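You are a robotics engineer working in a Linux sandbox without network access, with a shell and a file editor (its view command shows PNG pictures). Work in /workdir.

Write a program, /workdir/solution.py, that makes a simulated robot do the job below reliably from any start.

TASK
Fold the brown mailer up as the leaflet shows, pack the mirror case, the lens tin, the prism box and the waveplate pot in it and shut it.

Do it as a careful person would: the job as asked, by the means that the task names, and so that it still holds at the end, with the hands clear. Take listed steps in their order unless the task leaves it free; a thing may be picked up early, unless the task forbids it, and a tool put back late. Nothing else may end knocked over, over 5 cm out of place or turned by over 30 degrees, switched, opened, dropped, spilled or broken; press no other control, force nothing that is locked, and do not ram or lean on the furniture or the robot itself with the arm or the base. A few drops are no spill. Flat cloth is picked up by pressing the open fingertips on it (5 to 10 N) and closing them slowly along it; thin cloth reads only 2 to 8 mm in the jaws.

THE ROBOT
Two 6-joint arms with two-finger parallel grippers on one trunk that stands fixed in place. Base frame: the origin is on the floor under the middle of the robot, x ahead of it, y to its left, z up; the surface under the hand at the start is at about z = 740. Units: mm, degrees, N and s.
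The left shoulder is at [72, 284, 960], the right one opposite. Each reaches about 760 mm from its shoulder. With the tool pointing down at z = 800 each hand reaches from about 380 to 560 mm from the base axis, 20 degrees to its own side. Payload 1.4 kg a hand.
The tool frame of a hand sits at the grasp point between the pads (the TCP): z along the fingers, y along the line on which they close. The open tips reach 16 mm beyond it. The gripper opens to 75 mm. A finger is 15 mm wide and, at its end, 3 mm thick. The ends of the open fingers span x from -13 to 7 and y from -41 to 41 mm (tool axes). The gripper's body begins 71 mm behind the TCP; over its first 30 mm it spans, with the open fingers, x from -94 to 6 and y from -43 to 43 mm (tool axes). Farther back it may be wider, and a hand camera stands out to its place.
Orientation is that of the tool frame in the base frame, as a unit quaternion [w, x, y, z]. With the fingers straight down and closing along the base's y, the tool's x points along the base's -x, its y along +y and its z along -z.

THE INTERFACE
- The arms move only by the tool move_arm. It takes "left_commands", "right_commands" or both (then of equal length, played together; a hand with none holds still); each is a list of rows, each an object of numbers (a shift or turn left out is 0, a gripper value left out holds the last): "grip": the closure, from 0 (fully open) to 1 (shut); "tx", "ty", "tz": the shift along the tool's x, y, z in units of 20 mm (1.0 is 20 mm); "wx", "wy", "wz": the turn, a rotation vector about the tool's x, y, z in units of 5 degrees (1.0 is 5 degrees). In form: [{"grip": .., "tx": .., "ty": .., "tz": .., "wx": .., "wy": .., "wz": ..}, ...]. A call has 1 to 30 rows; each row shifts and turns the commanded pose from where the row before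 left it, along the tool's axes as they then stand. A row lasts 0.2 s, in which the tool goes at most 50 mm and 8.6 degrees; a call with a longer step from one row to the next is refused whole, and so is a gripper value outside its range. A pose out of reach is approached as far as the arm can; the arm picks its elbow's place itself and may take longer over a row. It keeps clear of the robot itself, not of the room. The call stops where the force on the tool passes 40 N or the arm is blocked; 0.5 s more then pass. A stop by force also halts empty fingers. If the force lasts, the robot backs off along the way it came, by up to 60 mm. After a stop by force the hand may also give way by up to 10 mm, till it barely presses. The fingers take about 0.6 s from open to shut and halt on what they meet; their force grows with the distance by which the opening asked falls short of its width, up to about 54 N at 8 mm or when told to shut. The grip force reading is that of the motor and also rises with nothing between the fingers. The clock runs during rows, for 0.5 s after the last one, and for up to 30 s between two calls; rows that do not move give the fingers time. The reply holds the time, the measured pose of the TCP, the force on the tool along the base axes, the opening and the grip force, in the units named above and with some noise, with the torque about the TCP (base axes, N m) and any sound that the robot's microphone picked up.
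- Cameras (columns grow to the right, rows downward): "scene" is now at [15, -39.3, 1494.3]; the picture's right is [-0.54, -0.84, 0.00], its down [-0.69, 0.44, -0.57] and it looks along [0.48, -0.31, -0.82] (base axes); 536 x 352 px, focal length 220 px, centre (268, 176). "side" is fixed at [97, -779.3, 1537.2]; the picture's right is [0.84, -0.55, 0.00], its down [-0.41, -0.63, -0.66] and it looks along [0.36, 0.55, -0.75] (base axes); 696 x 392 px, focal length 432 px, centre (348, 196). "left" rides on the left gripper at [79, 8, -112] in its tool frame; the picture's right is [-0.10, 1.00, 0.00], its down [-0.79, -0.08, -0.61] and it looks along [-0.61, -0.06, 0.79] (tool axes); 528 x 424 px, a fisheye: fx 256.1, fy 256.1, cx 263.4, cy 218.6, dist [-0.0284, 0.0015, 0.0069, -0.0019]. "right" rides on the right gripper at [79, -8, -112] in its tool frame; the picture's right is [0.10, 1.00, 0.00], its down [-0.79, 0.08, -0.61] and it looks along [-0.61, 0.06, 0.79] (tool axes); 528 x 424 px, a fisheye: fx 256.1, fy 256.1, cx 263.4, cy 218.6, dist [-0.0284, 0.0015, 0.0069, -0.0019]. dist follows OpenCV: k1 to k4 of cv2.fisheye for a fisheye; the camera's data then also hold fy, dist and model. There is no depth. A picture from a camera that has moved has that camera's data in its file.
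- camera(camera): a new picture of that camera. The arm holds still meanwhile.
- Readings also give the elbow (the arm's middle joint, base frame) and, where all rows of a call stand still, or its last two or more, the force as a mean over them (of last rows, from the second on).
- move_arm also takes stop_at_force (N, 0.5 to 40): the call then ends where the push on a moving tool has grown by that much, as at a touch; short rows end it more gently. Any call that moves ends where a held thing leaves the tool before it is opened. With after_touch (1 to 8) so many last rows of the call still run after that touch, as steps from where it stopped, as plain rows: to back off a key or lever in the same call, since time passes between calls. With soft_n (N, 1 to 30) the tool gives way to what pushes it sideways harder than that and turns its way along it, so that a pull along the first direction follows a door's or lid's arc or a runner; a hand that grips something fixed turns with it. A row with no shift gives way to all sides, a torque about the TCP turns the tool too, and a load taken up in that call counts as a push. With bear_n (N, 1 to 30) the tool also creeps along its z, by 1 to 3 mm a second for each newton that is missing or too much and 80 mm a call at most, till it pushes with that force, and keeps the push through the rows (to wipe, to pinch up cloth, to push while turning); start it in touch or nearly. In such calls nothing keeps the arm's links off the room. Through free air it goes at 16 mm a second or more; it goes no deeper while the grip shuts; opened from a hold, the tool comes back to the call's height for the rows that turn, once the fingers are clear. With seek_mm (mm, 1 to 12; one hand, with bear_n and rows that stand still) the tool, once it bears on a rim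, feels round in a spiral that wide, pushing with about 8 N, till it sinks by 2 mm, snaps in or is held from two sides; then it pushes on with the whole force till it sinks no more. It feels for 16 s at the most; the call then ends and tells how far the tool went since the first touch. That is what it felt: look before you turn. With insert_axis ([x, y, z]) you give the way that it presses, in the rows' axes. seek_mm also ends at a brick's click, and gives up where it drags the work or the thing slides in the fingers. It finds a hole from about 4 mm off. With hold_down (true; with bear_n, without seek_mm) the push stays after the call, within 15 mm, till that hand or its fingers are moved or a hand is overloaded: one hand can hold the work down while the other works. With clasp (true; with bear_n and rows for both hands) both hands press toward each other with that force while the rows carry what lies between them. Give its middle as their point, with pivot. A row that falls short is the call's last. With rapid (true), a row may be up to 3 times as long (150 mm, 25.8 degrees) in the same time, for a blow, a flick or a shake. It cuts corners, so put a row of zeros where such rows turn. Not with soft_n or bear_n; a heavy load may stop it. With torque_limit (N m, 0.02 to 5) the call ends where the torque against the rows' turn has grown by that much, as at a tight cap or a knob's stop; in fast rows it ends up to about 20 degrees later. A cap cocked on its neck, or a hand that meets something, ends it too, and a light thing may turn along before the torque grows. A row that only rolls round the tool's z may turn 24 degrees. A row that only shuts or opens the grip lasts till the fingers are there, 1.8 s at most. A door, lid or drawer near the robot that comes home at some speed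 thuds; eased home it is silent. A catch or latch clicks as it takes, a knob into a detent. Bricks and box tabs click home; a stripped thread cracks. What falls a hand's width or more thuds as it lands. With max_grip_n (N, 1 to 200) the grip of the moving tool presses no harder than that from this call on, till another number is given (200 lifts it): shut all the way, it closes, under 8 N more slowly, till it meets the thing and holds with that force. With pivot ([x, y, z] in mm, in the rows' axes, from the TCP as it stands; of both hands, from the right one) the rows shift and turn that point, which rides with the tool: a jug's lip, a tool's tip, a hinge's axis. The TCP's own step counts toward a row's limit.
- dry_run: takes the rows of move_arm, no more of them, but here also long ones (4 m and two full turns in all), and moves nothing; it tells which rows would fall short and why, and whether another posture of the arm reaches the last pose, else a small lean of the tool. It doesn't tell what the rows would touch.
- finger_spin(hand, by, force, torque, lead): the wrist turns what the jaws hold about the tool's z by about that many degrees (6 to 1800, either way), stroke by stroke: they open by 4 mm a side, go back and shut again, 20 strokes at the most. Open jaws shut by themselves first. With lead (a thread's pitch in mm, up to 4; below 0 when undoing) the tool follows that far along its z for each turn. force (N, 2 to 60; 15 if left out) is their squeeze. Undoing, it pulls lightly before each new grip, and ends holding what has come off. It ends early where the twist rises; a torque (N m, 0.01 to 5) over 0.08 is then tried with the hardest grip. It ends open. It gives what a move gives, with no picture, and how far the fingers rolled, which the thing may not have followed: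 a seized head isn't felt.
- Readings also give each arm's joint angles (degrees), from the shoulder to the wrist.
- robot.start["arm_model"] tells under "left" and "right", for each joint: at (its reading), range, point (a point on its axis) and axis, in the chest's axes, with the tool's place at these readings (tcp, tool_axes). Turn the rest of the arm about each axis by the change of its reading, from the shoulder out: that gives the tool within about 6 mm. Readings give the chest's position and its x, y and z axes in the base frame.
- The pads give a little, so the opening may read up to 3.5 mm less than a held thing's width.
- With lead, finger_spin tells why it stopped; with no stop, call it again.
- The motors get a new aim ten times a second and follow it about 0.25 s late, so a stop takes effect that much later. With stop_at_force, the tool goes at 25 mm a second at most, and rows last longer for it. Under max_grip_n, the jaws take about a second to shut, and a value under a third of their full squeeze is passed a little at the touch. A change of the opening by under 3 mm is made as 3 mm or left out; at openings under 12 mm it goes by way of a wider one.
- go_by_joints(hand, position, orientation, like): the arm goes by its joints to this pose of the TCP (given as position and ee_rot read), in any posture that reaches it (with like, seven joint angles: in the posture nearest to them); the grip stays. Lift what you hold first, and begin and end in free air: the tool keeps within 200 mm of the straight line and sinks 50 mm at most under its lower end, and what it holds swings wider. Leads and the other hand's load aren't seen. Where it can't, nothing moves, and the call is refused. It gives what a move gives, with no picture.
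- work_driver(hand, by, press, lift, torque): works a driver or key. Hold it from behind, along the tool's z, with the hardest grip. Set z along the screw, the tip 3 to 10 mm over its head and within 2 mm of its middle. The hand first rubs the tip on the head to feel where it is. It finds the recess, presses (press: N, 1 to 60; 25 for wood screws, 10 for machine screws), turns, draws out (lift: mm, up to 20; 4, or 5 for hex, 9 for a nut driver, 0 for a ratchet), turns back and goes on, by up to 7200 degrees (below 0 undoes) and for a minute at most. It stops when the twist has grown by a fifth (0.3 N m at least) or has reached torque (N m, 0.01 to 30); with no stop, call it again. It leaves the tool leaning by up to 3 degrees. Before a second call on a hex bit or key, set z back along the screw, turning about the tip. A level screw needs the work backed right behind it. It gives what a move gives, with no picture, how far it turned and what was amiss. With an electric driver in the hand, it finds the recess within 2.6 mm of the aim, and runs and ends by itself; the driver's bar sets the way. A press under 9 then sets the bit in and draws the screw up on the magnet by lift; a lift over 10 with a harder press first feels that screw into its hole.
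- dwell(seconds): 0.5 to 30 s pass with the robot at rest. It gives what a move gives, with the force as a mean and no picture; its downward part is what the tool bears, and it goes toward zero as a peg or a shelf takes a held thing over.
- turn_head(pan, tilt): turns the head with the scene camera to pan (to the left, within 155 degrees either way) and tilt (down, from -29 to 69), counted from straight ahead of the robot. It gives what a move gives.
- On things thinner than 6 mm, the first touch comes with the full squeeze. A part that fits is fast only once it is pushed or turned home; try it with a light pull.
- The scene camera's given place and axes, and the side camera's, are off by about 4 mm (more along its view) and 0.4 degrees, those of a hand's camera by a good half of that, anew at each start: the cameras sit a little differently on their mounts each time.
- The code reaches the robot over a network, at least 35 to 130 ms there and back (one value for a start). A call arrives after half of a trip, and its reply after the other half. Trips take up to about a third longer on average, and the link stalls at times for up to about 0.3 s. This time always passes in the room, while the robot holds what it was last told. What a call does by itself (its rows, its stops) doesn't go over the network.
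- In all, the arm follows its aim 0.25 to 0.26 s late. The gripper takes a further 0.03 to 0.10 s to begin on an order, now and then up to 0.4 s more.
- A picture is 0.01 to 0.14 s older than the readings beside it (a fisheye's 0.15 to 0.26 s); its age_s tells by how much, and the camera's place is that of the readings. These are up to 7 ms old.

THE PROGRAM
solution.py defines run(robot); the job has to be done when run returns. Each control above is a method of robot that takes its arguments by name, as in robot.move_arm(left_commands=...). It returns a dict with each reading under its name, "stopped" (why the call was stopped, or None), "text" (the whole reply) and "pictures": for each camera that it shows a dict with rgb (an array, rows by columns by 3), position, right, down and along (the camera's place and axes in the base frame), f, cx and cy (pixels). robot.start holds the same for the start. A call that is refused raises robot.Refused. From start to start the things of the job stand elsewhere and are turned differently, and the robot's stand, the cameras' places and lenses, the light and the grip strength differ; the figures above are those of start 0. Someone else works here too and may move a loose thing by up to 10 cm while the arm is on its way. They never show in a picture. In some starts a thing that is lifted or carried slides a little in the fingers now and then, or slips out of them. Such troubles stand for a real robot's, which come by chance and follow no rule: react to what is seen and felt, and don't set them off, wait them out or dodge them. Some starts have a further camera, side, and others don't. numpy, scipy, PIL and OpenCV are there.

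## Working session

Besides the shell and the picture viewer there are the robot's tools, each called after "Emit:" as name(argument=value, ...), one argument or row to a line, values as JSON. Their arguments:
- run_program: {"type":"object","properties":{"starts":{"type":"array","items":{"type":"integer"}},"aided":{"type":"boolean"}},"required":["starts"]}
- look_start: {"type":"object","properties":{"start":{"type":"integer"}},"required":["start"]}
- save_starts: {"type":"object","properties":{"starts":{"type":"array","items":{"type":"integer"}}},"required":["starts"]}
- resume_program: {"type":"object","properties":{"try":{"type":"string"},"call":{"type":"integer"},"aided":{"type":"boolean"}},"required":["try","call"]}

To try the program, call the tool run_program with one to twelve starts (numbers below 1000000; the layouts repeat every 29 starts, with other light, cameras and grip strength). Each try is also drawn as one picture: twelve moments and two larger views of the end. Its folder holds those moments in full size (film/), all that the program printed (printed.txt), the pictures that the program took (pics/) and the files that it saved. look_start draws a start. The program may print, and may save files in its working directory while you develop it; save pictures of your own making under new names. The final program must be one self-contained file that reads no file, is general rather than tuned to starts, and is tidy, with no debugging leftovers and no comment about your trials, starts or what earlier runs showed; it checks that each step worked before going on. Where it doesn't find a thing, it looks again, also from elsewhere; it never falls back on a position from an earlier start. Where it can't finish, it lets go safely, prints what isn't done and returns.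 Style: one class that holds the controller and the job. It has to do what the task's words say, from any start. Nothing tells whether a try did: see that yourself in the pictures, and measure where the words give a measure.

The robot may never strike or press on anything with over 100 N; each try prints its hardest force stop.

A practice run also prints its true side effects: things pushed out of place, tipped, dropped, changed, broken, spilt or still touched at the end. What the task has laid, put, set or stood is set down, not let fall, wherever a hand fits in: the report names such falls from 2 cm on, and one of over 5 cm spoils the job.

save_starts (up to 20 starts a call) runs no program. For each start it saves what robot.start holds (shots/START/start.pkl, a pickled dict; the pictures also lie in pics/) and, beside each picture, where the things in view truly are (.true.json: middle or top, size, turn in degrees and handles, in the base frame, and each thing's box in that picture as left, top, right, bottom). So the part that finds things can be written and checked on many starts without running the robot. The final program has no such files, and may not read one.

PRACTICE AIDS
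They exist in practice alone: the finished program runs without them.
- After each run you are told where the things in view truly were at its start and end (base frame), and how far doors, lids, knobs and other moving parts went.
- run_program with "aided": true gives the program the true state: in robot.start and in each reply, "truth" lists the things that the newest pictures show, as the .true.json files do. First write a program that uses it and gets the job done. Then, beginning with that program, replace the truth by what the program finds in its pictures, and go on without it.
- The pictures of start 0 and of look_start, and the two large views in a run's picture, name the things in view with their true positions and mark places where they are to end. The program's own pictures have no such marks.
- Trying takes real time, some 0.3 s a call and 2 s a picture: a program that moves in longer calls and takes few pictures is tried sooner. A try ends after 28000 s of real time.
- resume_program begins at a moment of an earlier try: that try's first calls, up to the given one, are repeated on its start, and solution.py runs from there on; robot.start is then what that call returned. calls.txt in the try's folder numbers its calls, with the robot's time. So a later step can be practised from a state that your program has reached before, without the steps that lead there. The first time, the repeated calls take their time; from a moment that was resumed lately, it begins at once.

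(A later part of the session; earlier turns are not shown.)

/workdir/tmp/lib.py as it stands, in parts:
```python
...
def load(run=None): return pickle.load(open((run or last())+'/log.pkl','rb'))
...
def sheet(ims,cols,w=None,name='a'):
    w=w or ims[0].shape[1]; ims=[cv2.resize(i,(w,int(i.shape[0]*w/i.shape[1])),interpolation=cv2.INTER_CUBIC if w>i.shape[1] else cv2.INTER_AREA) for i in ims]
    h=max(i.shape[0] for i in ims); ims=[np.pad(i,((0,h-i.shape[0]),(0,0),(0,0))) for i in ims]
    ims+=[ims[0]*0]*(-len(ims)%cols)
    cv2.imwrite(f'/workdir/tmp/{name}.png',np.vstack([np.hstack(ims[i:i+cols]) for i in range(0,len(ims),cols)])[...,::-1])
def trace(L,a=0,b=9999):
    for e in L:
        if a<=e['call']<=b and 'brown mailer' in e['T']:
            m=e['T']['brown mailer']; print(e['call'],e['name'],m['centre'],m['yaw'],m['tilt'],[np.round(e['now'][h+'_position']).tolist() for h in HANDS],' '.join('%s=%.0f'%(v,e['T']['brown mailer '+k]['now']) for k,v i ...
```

```bash
cd /workdir && cat src/e_things.py dev/devx.py dev/full.py mk.sh res.sh
```

```text
    # ------------------------------------------------------------------ the things

    @staticmethod
    def match_thing(picture, camera, name, middle, reach, step, taken=(), level=TABLE):
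        """The best match for a thing within reach of a middle and away from taken places: score, [x, y, yaw]."""
        low, level = np.subtract(middle, reach + 40), level + HEIGHT
        image = np.log(blur(top_view(picture, camera, low, [2 * reach + 80] * 2, step, level), .7))
        image -= blur(image, SHADE / step)
        drift = cast(camera, np.array([*middle, level - HEIGHT]), level) - middle
        length, width, is_round = THINGS[name][:3]
        yaws = np.arange(0, 90 if length == width else 180, 15 if is_round or reach > 150 else 5)
        templates = [thing_template(name, yaw, drift, step) for yaw in yaws]
        scores = np.array([cv2.matchTemplate(image, template, cv2.TM_CCOEFF_NORMED) for template in templates])
        low = low + step * (len(templates[0]) - 1) / 2
        x, y = np.meshgrid(*[start + step * np.arange(count) for start, count in zip(low, scores.shape[:0:-1])])
        allowed = (x > 140) & (x < 780)
        for place in taken:
            allowed &= np.hypot(x - place[0], y - place[1]) > 36
        best = np.array(np.unravel_index((scores * allowed).argmax(), scores.shape))
        peak, between = scores[tuple(best)], np.zeros(3)
        for axis, offset in enumerate(np.eye(3, dtype=int)):
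            before, after = (scores[tuple((best + sign * offset) % scores.shape)] for sign in (-1, 1))
            between[axis] = np.clip((after - before) / (2 * max(2 * peak - before - after, 1e-6)), -.5, .5)
        yaw, row, column = best + between
        return peak, np.array([low[0] + step * column, low[1] + step * row, yaw * yaws[1]])

    def match_things(self, picture, camera, names, taken=()):
        """Searches the whole table for these things. Gives the score and the place of each."""
        taken, found = list(taken), {}
        while len(found) < len(names):
            matches = []
            for name in set(names) - set(found):
                for y in (-350, 350):
                    place = self.match_thing(picture, camera, name, np.array([480, y]), 350, 3., taken)[1]
                    matches.append((*self.match_thing(picture, camera, name, place[:2], 8, 1.5, taken), name))
            score, place, name = max(matches, key=lambda match: match[0])
            found[name] = score, place
            taken.append(place)
        return found

    def find_things(self):
        """Looks for things outside the mailer, and seeks those that are neither seen nor packed from other places."""
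        found = {}
        inside = list(apply(self.mailer, [(x, y, 0) for x in range(-75, 76, 30) for y in range(-45, 46, 30)])) if self.angles else []

        def search(picture, camera):
            missing = [name for name in THINGS if name not in found]
            matches = self.match_things(picture, camera, missing, inside + list(found.values()))
            found.update({name: place for name, (score, place) in matches.items() if score > (.66 if name in self.packed else .55)})
            self.note('things %s' % {name[:4]: round(float(score), 2) for name, (score, place) in matches.items()})
            return all(name in found or name in self.packed for name in THINGS)

        self.home()
        if not search(*self.glance()):
            self.swing({hand: aim((250, -SIDE[hand] * 230, 1000), lean(SIDE[hand] * 20, -15)) for hand in HANDS}, WORLD)
            complete = search(*self.glance())
            self.home()
            for (x, y, z, heading), hand in product(SEARCH_VIEWS, HANDS):
                if not complete:
                    self.swing({hand: aim((x, -SIDE[hand] * y, z), lean(-SIDE[hand] * heading))}, WORLD, still=2)
                    complete = search(*self.look(hand))
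                    self.home(hand)
        self.things, self.packed = found, [name for name in self.packed if name not in found]

    @staticmethod
    def holding(place, heading, pitch, height, width=None):
        """The waypoint of a hand round a thing, leant back by a pitch, with its fingertips at a height."""
        return aim((*place[:2], TABLE + height), turn(z=heading) @ lean(0, -pitch), width=width)

    def grasp(self, hand, name, place, pitches):
        """The best heading and pitch at which a hand takes a thing at a place, or None."""
        length, width, is_round = THINGS[name][:3]
        bearing = self.facing(hand, place)[0]
        turns = np.arange(0, 360, 15 if is_round else 90 if length == width else 180)
        headings = sorted(wrap(turns + (0 if is_round else place[2] - bearing)), key=abs) + bearing
        others = [footprint(other, lie).astype(np.float32) for other, lie in self.things.items() if other != name]
        for pitch, heading in product(pitches, headings):
            ahead, across = polar(heading), polar(heading + 90)
            low_parts = [(place[:2] + along * ahead + side * (width / 2 + 14) * across, 7) for along in (-10, 0, 10) for side in (-1, 1)]
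            if not -20 < pitch < 40:
                low_parts.append((place[:2] - 3.5 * pitch * ahead, 45))
            if (all(cv2.pointPolygonTest(other, spot.tolist(), True) < -room for other in others for spot, room in low_parts)
                    and self.can_hold(hand, place, heading, pitch)):
                return heading, pitch
        return None

    def can_hold(self, hand, place, heading, pitch):
        return all(self.reaches(hand, self.holding(place, heading, pitch, height)) for height in (7, 45, 90))

    def pick(self, hand, name, pitches):
        """Looks at a thing from close by and lifts it a little. Tells whether it found a way to take it."""
        width, place, moved = THINGS[name][1], self.things[name], np.inf
        for _ in range(4):
            grasp = self.grasp(hand, name, place, pitches)
            if grasp is None:
                return False
            if moved < 25:
                break
            self.swing({hand: self.holding(place, *grasp, 90, 75)}, WORLD, still=1)
            others = [lie for other, lie in self.things.items() if other != name]
            score, seen = self.match_thing(*self.look(hand), name, place[:2], 30, 1., others)
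            self.note(f'see {name} {score:.2f} {seen - place}', thing=(name, seen))
            if score < .48:
                return False
            moved, place = np.hypot(*(seen - place)[:2]), seen
        self.things[name] = place
        self.move({hand: [self.holding(place, *grasp, 40, min(75, width + 24))]}, WORLD)
        self.guide({hand: [self.holding(place, *grasp, 28)]}, (1, 1, 1), WORLD)
        self.move({hand: [self.holding(place, *grasp, 8)]}, WORLD, mm=10, still=1)
        self.note('down', hand, frame=WORLD)
        if self.tool(hand)[2] @ (0, 0, TIP, 1) > TABLE + 15:
            raise RuntimeError(f'the fingers do not get down beside the {name}')
        self.move({hand: [self.holding(place, *grasp, 8, 0)]}, WORLD, still=3)
        self.carrying = hand, name, np.r_[place[:2], grasp[0]], grasp[1]
        self.bear([self.holding(place, *grasp, 36)], WORLD, mm=15)
        return True

    def holds(self):
        hand, name = self.carrying[:2]
        return abs(self.now[hand + '_width'] - THINGS[name][1] + 1.5) < 5

    def bear(self, path, frame=None, **pace):
        """Carries the thing that is held along waypoints, and checks that it is still there."""
        self.move({self.carrying[0]: path}, frame, **pace)
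        if not self.holds():
            raise RuntimeError(f'the {self.carrying[1]} is not in the fingers')

    def let_go(self):
        """Opens the carrying hand a little wider than its thing and lifts it straight up."""
        (hand, name, *_), self.carrying = self.carrying, None
        here = self.true_chain(hand, self.arms[hand].joints)[0]
        self.move({hand: [aim(apply(here, (0, 0, TIP)), here[:3, :3], width=THINGS[name][1] + 7)]}, WORLD, still=3)
        self.rise(hand, height=40)

    def set_down(self, place):
        """Lowers the thing that is held onto the table at a place [x, y, heading]."""
        hand, _, _, pitch = self.carrying
        self.bear([self.holding(place, place[2], pitch, 14)], WORLD, mm=25)
        self.bear([self.holding(place, place[2], pitch, 6)], WORLD, mm=4, still=1)
        self.let_go()
        self.rise(hand, height=90)

    def crowded(self, goal):
        """The part of the table's map that the mailer and the low hands sweep, on the way to this lie and after."""
        start = np.r_[apply(self.mailer, MIDDLE)[:2], yaw_of(self.mailer)]
        end = np.r_[apply(flat(*goal), MIDDLE)[:2], start[2] + wrap(goal[2] - start[2])]
        blank = np.concatenate(panel_corners({}))
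        shapes = [apply(flat(*lie) @ pose(np.negative(MIDDLE)), blank) for lie in np.linspace(start, end, 12)]
        shapes.append(apply(flat(*goal), [(x, y, 0) for x in (-110, 110) for y in (-230, 410)]))
        shapes.append(apply(flat(*UPRIGHT), [(x, y, 0) for x in (-350, 350) for y in (-30, 100)]))
        shapes.append(apply(flat(*UPRIGHT), np.c_[260 * polar(np.arange(0, 360, 15)).T, np.zeros(24)]))
        return self.swept_by(shapes)

    def swept_by(self, shapes):
        mask = np.zeros(self.table.shape, np.uint8)
        for shape in shapes:
            fill(mask, (shape[:, :2] - MAP_LOW) / MAP_STEP)
        return mask > 0

    def bare_table(self):
        """The part of the table's map where a thing can be set down."""
        picture, camera = self.glance()
        light = np.log(blur(top_view(picture, camera, MAP_LOW, MAP_SIZE, MAP_STEP).mean(-1), 1.5))
        blank = grow(self.silhouette(camera, self.mailer, {}, MAP_LOW, light.shape, MAP_STEP) > 0, 20 / MAP_STEP)
        rough = (np.hypot(*np.gradient(light, MAP_STEP)) > .006).astype(np.uint8)
        rough = cv2.morphologyEx(rough, cv2.MORPH_OPEN, np.ones((2, 2), np.uint8)) | self.hidden(camera, MAP_LOW, light.shape, MAP_STEP)
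        for place in self.things.values():
            cv2.circle(rough, ((place[:2] - MAP_LOW) / MAP_STEP).astype(int).tolist(), int(64 / MAP_STEP), 0, -1)
        patches = cv2.connectedComponents((~grow((rough > 0) & ~blank, 40 / MAP_STEP)).astype(np.uint8))[1]
        return patches == np.bincount(patches[blank])[1:].argmax() + 1

    def nearer_hand(self, name):
        return min(HANDS, key=lambda hand: self.facing(hand, self.things[name])[1])

    def is_ready(self, name, crowded):
        """Whether a thing lies out of the way, where a hand can take it as it is to be packed."""
        place = self.things[name]
        column, row = ((place[:2] - MAP_LOW) / MAP_STEP).astype(int)
        parked = name in self.parked and np.hypot(*(place - self.parked[name])[:2]) < 25
        return ((parked or not grow(crowded, 36 / MAP_STEP)[row, column])
                and self.grasp(self.nearer_hand(name), name, place, [SLOTS[name][3]]) is not None)

    def parking(self, hand, name, pitch, crowded):
        """The nearest bare place that is out of the way, in reach at this pitch and handy for packing, or None."""
        spots = MAP_LOW + MAP_STEP * np.argwhere(self.table & ~grow(crowded, 50 / MAP_STEP))[::7, ::-1]
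        for other, place in self.things.items():
            spots = spots[(other == name) | (np.hypot(*(spots - place[:2]).T) > 90)]
        distances = self.facing(hand, spots)[1]
        costs = np.hypot(*(spots - self.things[name][:2]).T) + 3 * np.maximum(np.abs(distances - 385 - pitch / 2) - 50, 0)
        for twist, spot in product((0, 45, -45), spots[np.argsort(costs)[:400:5]]):
            place = np.r_[spot, self.facing(hand, spot)[0] + twist]
            if self.can_hold(hand, place, place[2], pitch) and self.grasp(hand, name, place, [SLOTS[name][3]]):
                return place
        return None

    def arc(self, hand, start, end, pitch, height):
        """Waypoints that carry a thing round an arm's foot, from one place [x, y, heading] to another."""
        foot, ends = self.arms[hand].points[0][:2], []
        for place in (start, end):
            bearing, distance = self.facing(hand, place)
            ends.append((bearing, distance, wrap(place[2] - bearing)))
        path = [self.holding(foot + distance * polar(bearing), bearing + twist, pitch, height)
                for bearing, distance, twist in np.linspace(*ends, 9)[1:]]
        return [self.skirt(hand, waypoint) for waypoint in path[:-1]] + path[-1:]

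    def set_aside(self, name, crowded):
        """Moves a thing to where it is out of the way and in easy reach. Tells whether it could take it."""
        if not self.pick(self.nearer_hand(name), name, PITCHES):
            return False
        hand, _, start, pitch = self.carrying
        place = self.parking(hand, name, pitch, crowded)
        if place is None:
            raise RuntimeError(f'there is no room for the {name}')
        self.bear(self.arc(hand, start, place, pitch, 36), WORLD, mm=25)
        self.parked[name] = place
        self.set_down(place)
        return True

    def make_ready(self, name):
        """Shifts a thing that has come to lie where it cannot be taken for packing, or else its nearest neighbour."""
        crowded = self.swept_by([apply(self.mailer, [(x, y, 0) for x in (-200, 200) for y in (-150, 150)])])
        place = self.parked[name] = self.things[name]
        if not self.is_ready(name, crowded):
            for other in sorted(self.things, key=lambda other: np.hypot(*(self.things[other] - place)[:2])):
                if self.set_aside(other, crowded):
                    break
            self.find_things()

    def leave_box(self, hand, pitch):
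        """Takes a hand out of the open box, forward from under the wings and over its side wall."""
        self.rise(hand, height=40)
        self.move({hand: [aim((x, -25, 100), lean(90, 0, -pitch)) for x in (self.tip(hand)[0], SIDE[hand] * 190)]}, mm=30)

    def put_in(self, name):
        """Takes a thing from the table and sets it down in its place in the box."""
        def placing(x, y, height):
            return aim((x, y, height), lean(90, 0, -pitch))

        self.straighten()
        self.find_things()
        if name in self.things:
            self.locate(lid=2, tuck_flap=3)
            self.make_ready(name)
        if name not in self.things:
            return
        hand, (x, entry, y, pitch) = self.nearer_hand(name), SLOTS[name]
        self.side, beside = 1, SIDE[hand] * 190
        if not self.pick(hand, name, [pitch]):
            raise RuntimeError(f'the {name} cannot be taken')
        end = np.r_[apply(self.mailer, (beside, -25, 0))[:2], yaw_of(self.mailer) + 90]
        self.bear(self.arc(hand, self.carrying[2], end, pitch, 36), WORLD, mm=30)
        self.packed.append(name)
        self.bear([placing(beside, -25, 92), placing(x, -25, 92), placing(x, entry, 45)], mm=25)
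        self.guide({hand: [placing(x, entry, 38)]}, (1, 1, 0))
        self.bear([placing(x, entry, 16), placing(x, y, 16), placing(x, y, 9)], mm=6, still=1)
        self.note('placed', hand)
        if self.miss(hand)[2] > 12:
            raise RuntimeError(f'the {name} does not get down to the floor')
        self.let_go()
        self.leave_box(hand, pitch)
        self.note('packed', thing=(name, apply(self.mailer, (x, y, 0))))

    def look_inside(self, names, hand='left'):
        """Looks into the open box from above. Gives the score and the place of each of these things in it."""
        self.side, found = 1, {}
        self.swing({hand: aim((-190, -45, 115), lean(90), width=75)})
        self.move({hand: [aim((0, -45, 115), lean(90))]}, still=2)
        picture, camera = self.look(hand)
        self.move({hand: [aim((-190, -45, 115), lean(90))]})
        for name in names:
            found[name] = self.match_thing(picture, camera, name, self.mailer[:2, 3], 85, 1.5, level=TABLE + CARD)
            self.note(f'inside {name} {found[name][0]:.2f}', thing=(name, found[name][1]))
        return found

    def take_back(self):
        """Puts a thing that is still in the fingers after a mishap back where it lay."""
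        hand, name, place, pitch = self.carrying
        if self.holds():
            if name in self.packed:
                self.leave_box(hand, pitch)
                self.packed.remove(name)
            tool = self.tool(hand)
            here = np.r_[apply(tool, (0, 0, TIP))[:2], yaw_of(tool) + 180]
            self.bear(self.arc(hand, here, place, pitch, 36), WORLD, mm=25)
            self.set_down(place)
        else:
            self.let_go()

import pickle, os
np.set_printoptions(precision=1, suppress=True, linewidth=200)
SHORT={'front wall':'FW','back wall':'BW','lid':'LID','tuck flap':'TK','left front ear':'LFE','right front ear':'RFE','left back ear':'LBE','right back ear':'RBE','left outer wall':'LO','left wall top':'LT','left inner wall':'LI','right outer wall':'RO','right wall top':'RT','right inner wall':'RI','left lid wing':'LW','right lid wing':'RW'}
def tidy(o): return re.sub(r'\[ +','[',re.sub(r' +',' ',o.replace('. ',' ').replace('.]',']').replace('-0 ','0 ').replace('-0]','0]')))
class Dev(MailerPacker):
    side=1; gauge=np.eye(4)
    def __init__(s, robot, state=None):
        s.log=[]; s.calls=0; s.T={}; s.shown={}; s.lines=[]
        if state:
            s.holder=None; s.grip=-68; s.first='right'; s.__dict__.update(pickle.load(open(f'/workdir/{state}.pkl','rb'))); s.robot=robot; s.now=robot.start if 'left_position' in robot.start else s.now
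        else: super().__init__(robot)
        for a in s.arms.values(): a.errors=np.r_[a.errors,0,0,0][:19]
        s.lines=[]; s.take(robot.start)
    def say(s,o): s.lines.append(tidy(o))
    def remark(s,c,o):
        if c: s.say('  ! '+o)
    def take(s,r):
        s.T.update({t['name']:t for t in r.get('truth',[])})
    def call(s,name,**kw):
        r=super().call(name,**kw); s.calls+=1; s.take(r)
        for l in r['text'].split('\n'):
            if not l.startswith(('left_','right_','chest','head','clock','taken')) and 'allow a turn' not in l and 'stops so far' not in l and 'hardest press' not in l and l.strip(): s.say(f'   >> {s.calls} {l[:200]}')
        s.log.append(dict(name=name,call=s.calls,reply=r,now={k:v for k,v in s.now.items() if k not in('pictures','truth')},errors={h:a.errors.copy() for h,a in s.arms.items()},mailer=s.mailer.copy(),T=dict(s.T),angles=dict(s.angles),eye=s.eye_error.copy(),things=dict(s.things),clutter=s.clutter))
        return r
    def keep(s,name):
        s.say(f'== state {name} {s.steps()[name][0]} call {s.calls}')
        pickle.dump({k:v for k,v in s.__dict__.items() if k not in ('robot','log')},open(f'{name}.pkl','wb'))
    def go(s,after=None,until=None):
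        for k in range(0 if after is None else int(after)+1,len(s.steps()) if until is None else int(until)+1):
            st=s.steps()[k]
            for n in range(TRIES):
                if s.attempt(*st): break
                s.say(f'RETRY {st[0]} #{s.calls}')
            else: raise RuntimeError('could not '+st[0])
            s.keep(k)
    def save(s): pickle.dump(s.log,open('log.pkl','wb')); open('notes.txt','w').write('\n'.join(s.lines)+'\n')
    def pic(s,c='scene'):
        try: return s.look(c) if c in HANDS else s.call('camera',camera=c)
        except RuntimeError: return None
    def true_lie(s):
        m=s.T['brown mailer']; return [m['centre'][0],m['centre'][1],m['yaw']]
    def sync(s): s.mailer=flat(*s.true_lie())
    def ang(s): return {v:s.T['brown mailer '+k]['now'] for k,v in SHORT.items() if 'brown mailer '+k in s.T}
    def note(s,tag,*hands,frame=None,thing=None):
        o=f'{tag} #{s.calls}'; frame=s.work() if frame is None else frame
        if 'brown mailer' in s.T:
            m=s.T['brown mailer']; D=inverse(s.mailer)@s.gauge@flat(*s.true_lie()); o+=f' d={D[0,3]:.0f},{D[1,3]:.0f},{yaw_of(D):.0f}'+(f' tilt {m["tilt"]}' if m.get('tilt') else '')
            for k,v in s.ang().items():
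                if abs(v-s.shown.get(k,0))>1.5: o+=f' {k}={v:.0f}'; s.shown[k]=v
        if thing and thing[0] in s.T: t=s.T[thing[0]]; o+=f' true-est {apply(s.gauge,t["centre"])[:2]-thing[1][:2]} z{t["centre"][2]:.0f} yaw {t["yaw"]:.0f} tilt {t["tilt"]}'
        for h in hands:
            want=apply(inverse(frame)@s.true_chain(h,s.arms[h].joints)[0],(0,0,TIP)); tip=apply(inverse(frame)@s.tool(h),(0,0,TIP))
            o+=f' | {h[0]} {tip.round(0)} e{(tip-want).round(0)} F{(np.array(s.now[h+"_contact_force"])@frame[:3,:3]).round(0)} w{s.now[h+"_width"]:.1f}'
        s.say(o)
    def report(s,fits,fit,spreads):
        s.log and s.log[-1].setdefault('fits',[]).append((s.mailer.copy(),dict(s.angles),s.eye_error.copy(),spreads,(fit.state[0],dict(fit.state[1]))))
        A=s.ang(); old=s.mailer; s.mailer=fit.state[0]
        s.note(f'  fit {fit.agrees:.2f}'+(' w'+'/'.join(str(f.wrong) for f in fits) if len(fits)>1 else '')+''.join(f" {v}~{fit.state[1].get(k,0):.0f}"+(f"({A[v]:.0f})" if v in A else '') for k,v in ((k.replace('lid wing','wing'),v) for k,v in SHORT.items()) if k in spreads)); s.mailer=old
    def view_blank(s,hand):
        n=len(s.views); before=s.arms[hand].errors.copy(); ok=super().view_blank(hand)
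        if not ok: s.say(f'  no view {hand}')
        return ok
    def calibrate(s,views):
        ok=True; super().calibrate(views); f=s.fit_arms(); r=f.fun[44+3*len(s.lies):].reshape(-1,6)
        if 'brown mailer' in s.T: s.gauge=s.mailer@inverse(flat(*s.true_lie()))
        s.say(f'cal {ok} {[a.errors[:6].round(1) for a in s.arms.values()]} eye {s.eye_error} gauge {np.r_[s.mailer[:2,3]-s.true_lie()[:2],yaw_of(s.gauge)] if "brown mailer" in s.T else ""} res mm {(np.linalg.norm(r[:,:3],axis=1)*.6).round(1)}'); return ok
def run(robot):
    global D
    D=None
    try: job(robot); print('DONE',D.calls)
    except Exception as e:
        import traceback; o=f'ABORT #{D.calls} {e!r} '+' '.join(f'{f.name}:{f.lineno}' for f in traceback.extract_tb(e.__traceback__)[2:]); print(o); D.say(o); D.pic('scene'); D.pic('side'); D.note('end')
    finally:
        if D is not None: D.save()
def dev(robot,state=None):
    global D
    D=Dev(robot,state); return D
def job(robot):
    dev(robot).go()
#!/bin/bash
cd /workdir; cat src/[a-y]_*.py dev/devx.py "$@" > solution.py; python3 -m py_compile solution.py; date
#!/bin/bash
# ./res.sh RUN STATE [UNTIL] : builds a solution.py that goes on after a kept state
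cd /workdir; R=$(ls -d runs/$1*); U=None; [ -n "$3" ] && U="'$3'"
echo "def job(robot): dev(robot,'$R/$2').go('$2',$U)" > dev/res.py; ./mk.sh dev/res.py; echo $R; grep "== state $2 " $R/notes.txt
```

```bash
cd /workdir && cat tmp/lib.py tmp/ed.py tmp/f.py tmp/sum.py; ls runs | tail -15; grep -n "state 12" -A45 runs/064_start1/notes.txt | cut -c1-220
```

```text
import glob,pickle,sys,os
exec(''.join(open(f).read() for f in sorted(glob.glob('/workdir/src/[a-y]_*.py')))+open('/workdir/dev/devx.py').read())
def blank(st=24):
    class R: start=pickle.load(open(f'/workdir/shots/{st}/start.pkl','rb'))
    return Dev(R)
def last(k=-1): return sorted(glob.glob('/workdir/runs/*'))[k]
def load(run=None): return pickle.load(open((run or last())+'/log.pkl','rb'))
def bright(im,g=.7): return (255*(im/255.)**g).astype(np.uint8)
def sheet(ims,cols,w=None,name='a'):
    w=w or ims[0].shape[1]; ims=[cv2.resize(i,(w,int(i.shape[0]*w/i.shape[1])),interpolation=cv2.INTER_CUBIC if w>i.shape[1] else cv2.INTER_AREA) for i in ims]
    h=max(i.shape[0] for i in ims); ims=[np.pad(i,((0,h-i.shape[0]),(0,0),(0,0))) for i in ims]
    ims+=[ims[0]*0]*(-len(ims)%cols)
    cv2.imwrite(f'/workdir/tmp/{name}.png',np.vstack([np.hstack(ims[i:i+cols]) for i in range(0,len(ims),cols)])[...,::-1])
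def trace(L,a=0,b=9999):
    for e in L:
        if a<=e['call']<=b and 'brown mailer' in e['T']:
            m=e['T']['brown mailer']; print(e['call'],e['name'],m['centre'],m['yaw'],m['tilt'],[np.round(e['now'][h+'_position']).tolist() for h in HANDS],' '.join('%s=%.0f'%(v,e['T']['brown mailer '+k]['now']) for k,v in SHORT.items() if 'brown mailer '+k in e['T'] and v in ('FW','BW','LID','TK','LW','RW')))
import re
def sub(p,a,b,n=1):
    p='/workdir/'+p; t=open(p).read()
    if a not in t: print('!!! MISS',p,repr(a[:90])); return
    open(p,'w').write(t.replace(a,b) if n==0 else t.replace(a,b,n))
def between(p,a,b,new):
    p='/workdir/'+p; t=open(p).read()
    if a not in t or (b and b not in t[t.index(a):]): print('!!! MISS',p,repr(a[:60]),repr(b)); return
    i=t.index(a); j=t.index(b,i) if b else len(t); open(p,'w').write(t[:i]+new+t[j:])
"""python3 tmp/f.py [run] call ... : top views with truth (green) and fit (red) outlines"""
exec(open('/workdir/tmp/lib.py').read())
a=sys.argv[1:]; run=glob.glob(f'/workdir/runs/{a.pop(0)[1:]}*')[0] if a[0][0]=='r' else None
L=load(run); s=blank(); ims=[]
for c in map(int,a):
    i=[k for k,e in enumerate(L) if e['call']==c][0]; e=L[i]; n=L[min(i+1,len(L)-1)]; p=e['reply']['pictures']['scene']
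    s.now=e['now']; s.clutter=e['clutter']; s.things=e['things']
    for h in HANDS: s.arms[h].errors=np.r_[e['errors'][h],0,0,0][:19]
    cam=camera_pose(p)@shift(e['eye']); step=1.5; low=e['mailer'][:2,3]+60*e['mailer'][:2,1]-330
    im=top_view(p,cam,low,(660,660),step); im=bright(np.clip(im,0,255)).copy(); card,seen=s.card_view(p,cam,low,(660,660),step)
    cv=np.dstack([card*255*seen,card*255*seen,np.where(seen,card*255,120)]).astype(np.uint8)
    for I in (im,cv):
        m=s.silhouette(cam,*(e['fits'][-1][4] if 'fits' in e else (n['mailer'],n['angles'])),low,card.shape,step)>.5
        cv2.drawContours(I,cv2.findContours(m.astype(np.uint8),cv2.RETR_LIST,1)[0],-1,(255,0,0),1)
        ims.append(np.ascontiguousarray(I.transpose(1,0,2)[::-1,::-1]))
sheet(ims,4 if len(ims)>2 else 2,w=380 if len(ims)>2 else 560)
"""condensed notes: python3 tmp/sum.py RUN [-v]"""
exec(open('/workdir/tmp/lib.py').read())
def nums(t): return [float(v) for v in re.findall(r'-?\d+\.?\d*',t)]
for d in sorted(glob.glob(f'/workdir/runs/{sys.argv[1]}*'),key=lambda d:int(d.split('start')[1])):
    if not os.path.exists(d+'/notes.txt'): print(d,'no notes'); continue
    lines=open(d+'/notes.txt').read().split('\n'); L=load(d); out=[]; seen={}; T=L[-1]['T']; steps=[]
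    for l in lines:
        t=l.strip(); tag=t.split(' #')[0]
        if t.startswith('== state'): seen={}; steps.append(t.split()[-1]); continue
        show=t.startswith(('ABORT','slipped','no view','MISHAP','RETRY')) or (t.startswith('!') and nums(t)[0]<-3)
        if t.startswith('>>') and 'heard: click, click' not in t: show=True; t=t.replace('; the commanded pose is now the measured one','').replace('approached as far as the arm can: ','').replace('(the readings are from after the stop)','')[:130]
        if t.startswith('fit'):
            dd=re.search(r'd=(\S+)',t); dd=nums(dd[1]) if dd else [0,0,0]
            show=nums(t)[0]<.86 or (steps and (np.hypot(*dd[:2])>6.5 or abs(dd[2])>2))
        if t.startswith('see'): show=nums(t)[0]<.56 or np.hypot(*nums(t)[1:3])>14
        if t.startswith('things'):
            k=re.findall(r"'(\w+)': ([\d.]+)",t); show=any(.5<float(v)<.66 for _,v in k)
        if t.startswith('cal'): g=nums(t.split('gauge')[1]); show=np.hypot(*g[:2])>5 or max(g[3:])>2.5
        if tag in ('drag','BW max','FW max','hook','tuck max','pressed','nudge'):
            seen[tag]=seen.get(tag,0)+1; show=seen[tag]>1
        if show: out.append(t[:170])
    o=f"== {os.path.basename(d)} t={L[-1]['now']['clock']:.0f} calls {L[-1]['call']} done {len(steps)}"
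    if 'brown mailer' in T:
        m=T['brown mailer']; M=inverse(flat(*m['centre'][:2],m['yaw']))
        o+='\n  '+' '.join(f"{v}={T['brown mailer '+k]['now']:.0f}" for k,v in SHORT.items() if 'brown mailer '+k in T and v[-1]!='E')+' | '+' '.join(f"{k[:4]}{apply(M,T[k]['centre']).round().astype(int).tolist()}"+(f"tilt{T[k]['tilt']}" if T[k]['tilt']>3 else '') for k in THINGS if k in T)
    print(o); [print('   ',t) for t in out[:12]]
062_start2
062_start3
062_start8
063_start1
064_start1
064_start10
064_start2
064_start21
064_start3
064_start4
064_start6
064_start8
065_start3
066_start3
067_start3
98:== state 12 roll the right side in call 300
99- fit 0.94 LID~2(0) LW~2(1) RW~2(0) #306 d=-1,0,0 BW=89
100- fit 0.94 LID~2(0) #310 d=-0,0,0
101-wing max #314 d=-1,0,0 LID=-8 LW=172 | l [62 70 106] e[2 3 2] F[1 -2 0] w0.0
102- fit 0.93 w465/746/499 LID~-0(-1) LW~105(103) #318 d=-2,0,0 LID=-1 LW=103
103-== state 13 fold the left wing call 318
104- fit 0.94 LID~-0(-1) #323 d=-2,0,-0
105-wing max #327 d=-8,9,5 RW=8 | r [65 80 103] e[5 14 -1] F[1 0 -1] w0.0
106- fit 0.94 w432/424/410 LID~-1(-2) RW~15(11) #331 d=-1,1,-1 RI=98 RW=11
107-RETRY fold the right wing #331
108- fit 0.93 FW~90(90) BW~89(89) LID~-0(-2) #332 d=-1,1,-1
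109-pinch #335 d=-1,-1,-1 | l [-34 -68 39] e[2 -1 4] F[0 -1 1] w2.5
110- fit 0.94 LID~1(-1) LW~105(103) RW~14(11) #341 d=-1,1,0
111- fit 0.94 LID~1(-1) #345 d=-2,1,-0
112-wing max #349 d=-7,8,5 RW=8 | r [64 79 104] e[4 12 0] F[1 -1 0] w0.0
113- fit 0.94 w443/417/406 LID~-0(-2) RW~16(11) #353 d=-2,1,0 RW=11
114-RETRY fold the right wing #353
115- fit 0.93 FW~90(90) BW~89(89) LID~-1(-2) #354 d=-2,1,-0
116-pinch #357 d=-2,-1,0 | l [-35 -68 33] e[1 -1 -2] F[-1 0 1] w2.3
117- fit 0.94 LID~0(-1) LW~105(103) RW~14(11) #363 d=-1,0,-1
118- fit 0.94 LID~0(-1) #367 d=-2,0,-1
119-wing max #371 d=-7,8,4 RW=8 | r [64 80 101] e[4 13 -3] F[2 -1 -1] w0.0
120- fit 0.93 w482/465/458 LID~-1(-1) RW~15(11) #375 d=-2,1,-1 RW=11
121-RETRY fold the right wing #375
122- fit 0.93 FW~90(90) BW~90(89) LID~-2(-1) #376 d=-2,1,-1
123-pinch #379 d=-2,1,0 | l [-36 -65 36] e[0 2 1] F[0 0 2] w2.5
124- fit 0.94 LID~-1(-1) LW~105(102) RW~13(11) #385 d=-1,1,0
125- fit 0.94 LID~-1(-1) #389 d=-1,1,-0
126-wing max #393 d=-7,9,5 LID=-3 RW=8 | r [66 81 102] e[6 14 -2] F[1 0 -1] w0.0
127- fit 0.93 w444/437/420 LID~-2(-1) RW~15(12) #397 d=-2,1,-1 LID=-1 RW=12
128-RETRY fold the right wing #397
129-ABORT #397 RuntimeError('could not fold the right wing') go:1820
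130-end #399 d=-2,1,-1
```

```bash
cd /workdir && ls runs/064_start1 runs/064_start1/film | head -60; grep -n "^32[3-9]\|^33[01]" runs/064_start1/calls.txt | cut -c1-200; grep "cal \|wing max" runs/064_start*/notes.txt | cut -c1-230
```

```text
runs/064_start1:
0.pkl
1.pkl
10.pkl
11.pkl
12.pkl
13.pkl
2.pkl
3.pkl
4.pkl
5.pkl
6.pkl
7.pkl
8.pkl
9.pkl
calls.txt
film
film.png
log.pkl
notes.txt
pics
printed.txt
solution.py

runs/064_start1/film:
00_0s.png
01_74s.png
02_138s.png
03_277s.png
04_406s.png
05_532s.png
06_614s.png
07_712s.png
08_773s.png
09_832s.png
10_882s.png
11_921s.png
323:323 712.4 s camera
324:324 715.5 s move_arm
325:325 717.2 s move_arm
326:326 722.0 s move_arm
327:327 730.6 s dwell
328:328 734.7 s move_arm
329:329 737.5 s move_arm
330:330 741.6 s move_arm
331:331 741.8 s camera
runs/064_start1/notes.txt:cal True [array([0.1, -0.1, 0.5, 0.2, 0.2, -0.8]), array([0.2, -0.5, 0.5, 3.9, 2 , -4.5])] eye [-1.3 3.5 0.7 0.1 0.1 0.3] gauge [-2 0.7 -0.4] res mm [1 0.4 0.9 0.3 0.8 0.5 0.6 0.4]
runs/064_start1/notes.txt:cal True [array([0 , -0.4, 0.8, 0.4, 0.2, -0.9]), array([0.1, -0.6, 0.9, 4.1, 2 , -4.6])] eye [-3.2 7 1.3 0.3 0.2 0.2] gauge [-0.4 1.3 0.2] res mm [0.9 0.2 1.5 0.4 0.7 0.2 1.2 0.4 0.4 0.4 0.7 1.2 0.4 0.4 
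runs/064_start1/notes.txt:wing max #314 d=-1,0,0 LID=-8 LW=172 | l [62 70 106] e[2 3 2] F[1 -2 0] w0.0
runs/064_start1/notes.txt:wing max #327 d=-8,9,5 RW=8 | r [65 80 103] e[5 14 -1] F[1 0 -1] w0.0
runs/064_start1/notes.txt:wing max #349 d=-7,8,5 RW=8 | r [64 79 104] e[4 12 0] F[1 -1 0] w0.0
runs/064_start1/notes.txt:wing max #371 d=-7,8,4 RW=8 | r [64 80 101] e[4 13 -3] F[2 -1 -1] w0.0
runs/064_start1/notes.txt:wing max #393 d=-7,9,5 LID=-3 RW=8 | r [66 81 102] e[6 14 -2] F[1 0 -1] w0.0
runs/064_start10/notes.txt:cal True [array([0.4, -0.1, 0.4, -0.2, 2.3, -1.4]), array([0.3, -0.4, 0.5, -3.6, 0.7, -1.6])] eye [-1.6 3.1 3.6 -0.1 0.3 -0.2] gauge [-1.1 -0.7 0 ] res mm [1.1 0.3 0.8 0.5 1.2 0.6 1 0.7]
runs/064_start10/notes.txt:cal True [array([0.3, 0.2, 0.3, 0.1, 2.2, -1.4]), array([0.3, -0.5, 0.7, -3.7, 0.7, -1.6])] eye [0.1 5.7 2.9 0 0.2 0 ] gauge [-0.8 -0.8 -0.3] res mm [1.1 0.3 1.1 0.8 1.1 0.3 1.4 0.5 0.7 0.5 0.9 0.6 1.1 0
runs/064_start2/notes.txt:cal True [array([0.3, 0 , 0.3, -1.9, 0.7, -2.7]), array([0.1, -0.1, 0 , 0.5, -0.8, 3.3])] eye [0.1 4.1 2.7 0.1 -0.1 0 ] gauge [-1 -0.2 -0.2] res mm [1.4 0.5 0.8 1 0.9 0.2 0.7 0.5]
runs/064_start2/notes.txt:cal True [array([0.2, 0 , 0.7, -2 , 0.7, -2.7]), array([0.1, -0.1, 0.2, 0.7, -0.9, 3.2])] eye [-1.5 8.3 -0.2 0.3 -0.1 -0.2] gauge [-2.1 -0.6 -0.2] res mm [1.4 0.5 1.2 0.8 1 0.2 1.1 0.5 0.2 0.5 1.2 0.5 0.5
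runs/064_start2/notes.txt:wing max #319 d=0,-0,-1 FW=90 LID=-8 LW=172 | l [63 72 106] e[3 6 2] F[1 -1 -1] w0.0
runs/064_start2/notes.txt:wing max #332 d=-1,1,-1 LID=-8 RW=172 | r [61 71 106] e[1 4 2] F[0 -2 0] w0.0
runs/064_start21/notes.txt:cal True [array([-0.5, -0.3, 0.6, 2.2, -1.9, -0.4]), array([0.3, 0 , -0.1, -6.1, 2.3, -2.6])] eye [1.5 7.6 3.4 -0.2 0.1 0 ] gauge [-1 1.1 -0.7] res mm [1 0.7 0.7 0.7 0.5 0.2 0.7 0.7]
runs/064_start21/notes.txt:cal True [array([-0.6, 0 , 0.6, 2.3, -1.9, -0.4]), array([0.2, 0.2, 0.1, -6.2, 2.1, -2.6])] eye [1.7 7.9 2.6 -0.2 0.1 0 ] gauge [-0.3 0.9 -0.1] res mm [1 0.6 0.6 1 0.5 0.5 1.2 0.8 0.4 0.2 0.8 0.3 1.1 0.7
runs/064_start3/notes.txt:cal True [array([0.1, -0.3, 0.9, 6.4, 1.4, -1.4]), array([0.1, -0.1, 0.4, -1.1, 0.8, -0.5])] eye [1.3 2.9 5.7 0.2 0.1 0.2] gauge [-2.2 1.5 -0.6] res mm [0.4 0.2 0.7 0.6 0.4 0.6 0.6]
runs/064_start3/notes.txt:cal True [array([0.1, -0.6, 0.8, 7.1, 1.7, -1.2]), array([0 , 0.3, 0.6, -1.3, 0.7, -0.6])] eye [1.6 5.5 2.9 0.3 0.1 0.3] gauge [-0.3 0.9 0.3] res mm [1 0.3 1 0.9 0.6 1.1 0.5 0.4 0.6 0.9 0.3 1.4 1.4 1.1 1 
runs/064_start3/notes.txt:wing max #406 d=-1,1,1 LID=-8 RW=172 | r [63 71 104] e[3 4 0] F[1 -1 -1] w0.0
runs/064_start3/notes.txt:wing max #419 d=-0,1,1 LID=-8 LW=172 | l [60 72 103] e[0 5 -1] F[0 -1 -1] w0.0
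runs/064_start4/notes.txt:cal True [array([-0.2, 0.2, 0.4, -0.5, -1 , 1.4]), array([-0.4, 0 , 0.3, 1.9, -1.7, 1.1])] eye [0.9 3.6 11.2 0.2 0.5 0 ] gauge [-2 0.2 -0.3] res mm [1.4 0.8 1 1 0.8 0.4 0.5 0.7]
runs/064_start4/notes.txt:cal True [array([-0.3, 0.1, 0.7, -0.4, -1 , 1.3]), array([-0.6, 0.4, 0.6, 1.9, -1.8, 0.9])] eye [-0.5 5.7 11.9 0.3 0.6 -0.1] gauge [-1.5 0.1 -0.3] res mm [1.6 0.5 1.4 0.7 1 0.2 0.9 0.7 0.3 0.6 0.8 0.8 0.7
runs/064_start6/notes.txt:cal True [array([0.1, -0.3, 0.6, -1 , 0.5, -1.6]), array([0.6, 0 , 0.4, -4 , 2.8, 1.4])] eye [-0.6 6 6.3 0 0.1 0.3] gauge [-1.2 0.6 -0.5] res mm [0.8 0.3 0.4 0.6 0.7 0.5 0.5 0.9]
runs/064_start6/notes.txt:cal True [array([0.1, 0.1, 0.6, -0.8, 0.5, -1.5]), array([0.6, 0.4, 0.3, -3.9, 2.6, 1.4])] eye [0.6 8.8 4.9 0.1 0 0.3] gauge [-0.6 0.8 0.4] res mm [0.6 0.3 0.3 1 0.8 0.7 0.9 1.1 0.6 0.1 0.9 0.3 0.9 0.6 0.
runs/064_start8/notes.txt:cal True [array([-0.2, -0.1, 0.3, 0.6, -0.1, 2.4]), array([-0.3, -0.3, 0.3, 4.3, -1.2, 0.2])] eye [-0.7 2.9 3.2 0.3 0.2 0 ] gauge [-1.4 -0.2 0 ] res mm [1.1 0.7 1.1 0.8 1 0.7 0.8 1.1]
```

```bash
cd /workdir && sed -n '345,350p;367,372p;389,394p' runs/064_start1/calls.txt; cat > tmp/v.py <<'E'
exec(open('/workdir/tmp/lib.py').read())
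L=load('/workdir/runs/064_start1'); trace(L,319,331)
ims=[cv2.imread(f'/workdir/runs/064_start1/film/{n}.png')[...,::-1] for n in ('07_712s','08_773s','09_832s','10_882s')]
print(ims[0].shape)
sheet(ims,2,w=700)
E
python3 tmp/v.py
```

```text
345 773.2 s camera
346 775.0 s move_arm
347 776.7 s move_arm
348 781.6 s move_arm
349 790.2 s dwell
350 794.2 s move_arm
367 832.2 s camera
368 833.8 s move_arm
369 835.5 s move_arm
370 840.3 s move_arm
371 848.9 s dwell
372 853.0 s move_arm
389 891.3 s camera
390 893.2 s move_arm
391 894.9 s move_arm
392 899.8 s move_arm
393 908.4 s dwell
394 912.4 s move_arm
319 move_arm [381.0, 3.0, 741.0] -90.0 0 [[359.0, 36.0, 978.0], [317.0, -222.0, 902.0]] FW=90 BW=89 LID=-1 TK=-0 LW=103 RW=0
320 move_arm [381.0, 3.0, 741.0] -90.0 0 [[355.0, 37.0, 885.0], [317.0, -222.0, 902.0]] FW=90 BW=89 LID=-1 TK=-0 LW=103 RW=0
321 move_arm [381.0, 3.0, 741.0] -90.0 0 [[352.0, 39.0, 776.0], [317.0, -222.0, 902.0]] FW=90 BW=89 LID=-1 TK=-0 LW=103 RW=0
322 move_arm [381.0, 3.0, 741.0] -90.0 0 [[349.0, 42.0, 758.0], [317.0, -222.0, 902.0]] FW=90 BW=89 LID=-1 TK=-0 LW=103 RW=0
323 camera [381.0, 3.0, 741.0] -90.0 0 [[349.0, 42.0, 758.0], [317.0, -222.0, 902.0]] FW=90 BW=89 LID=-1 TK=-0 LW=103 RW=0
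324 move_arm [381.0, 3.0, 741.0] -90.0 0 [[349.0, 42.0, 758.0], [400.0, -229.0, 871.0]] FW=90 BW=89 LID=-1 TK=-0 LW=103 RW=0
325 move_arm [381.0, 3.0, 741.0] -90.0 0 [[349.0, 42.0, 758.0], [462.0, -141.0, 852.0]] FW=90 BW=89 LID=-1 TK=-0 LW=103 RW=0
326 move_arm [390.0, 9.0, 741.0] -85.0 0 [[352.0, 45.0, 758.0], [445.0, -72.0, 877.0]] FW=90 BW=89 LID=-3 TK=-0 LW=103 RW=8
327 dwell [390.0, 9.0, 741.0] -85.0 0 [[352.0, 45.0, 758.0], [445.0, -72.0, 877.0]] FW=90 BW=89 LID=-3 TK=-0 LW=103 RW=8
328 move_arm [390.0, 9.0, 741.0] -85.0 0 [[352.0, 45.0, 758.0], [368.0, -212.0, 882.0]] FW=90 BW=89 LID=-3 TK=-0 LW=103 RW=11
329 move_arm [390.0, 9.0, 741.0] -85.0 0 [[352.0, 47.0, 889.0], [368.0, -212.0, 882.0]] FW=90 BW=89 LID=-2 TK=-0 LW=103 RW=11
330 move_arm [390.0, 9.0, 741.0] -85.0 0 [[319.0, 228.0, 911.0], [368.0, -212.0, 882.0]] FW=90 BW=89 LID=-2 TK=-0 LW=103 RW=11
331 camera [390.0, 9.0, 741.0] -85.0 0 [[319.0, 228.0, 911.0], [368.0, -212.0, 882.0]] FW=90 BW=89 LID=-2 TK=-0 LW=103 RW=11
(400, 640, 3)
```

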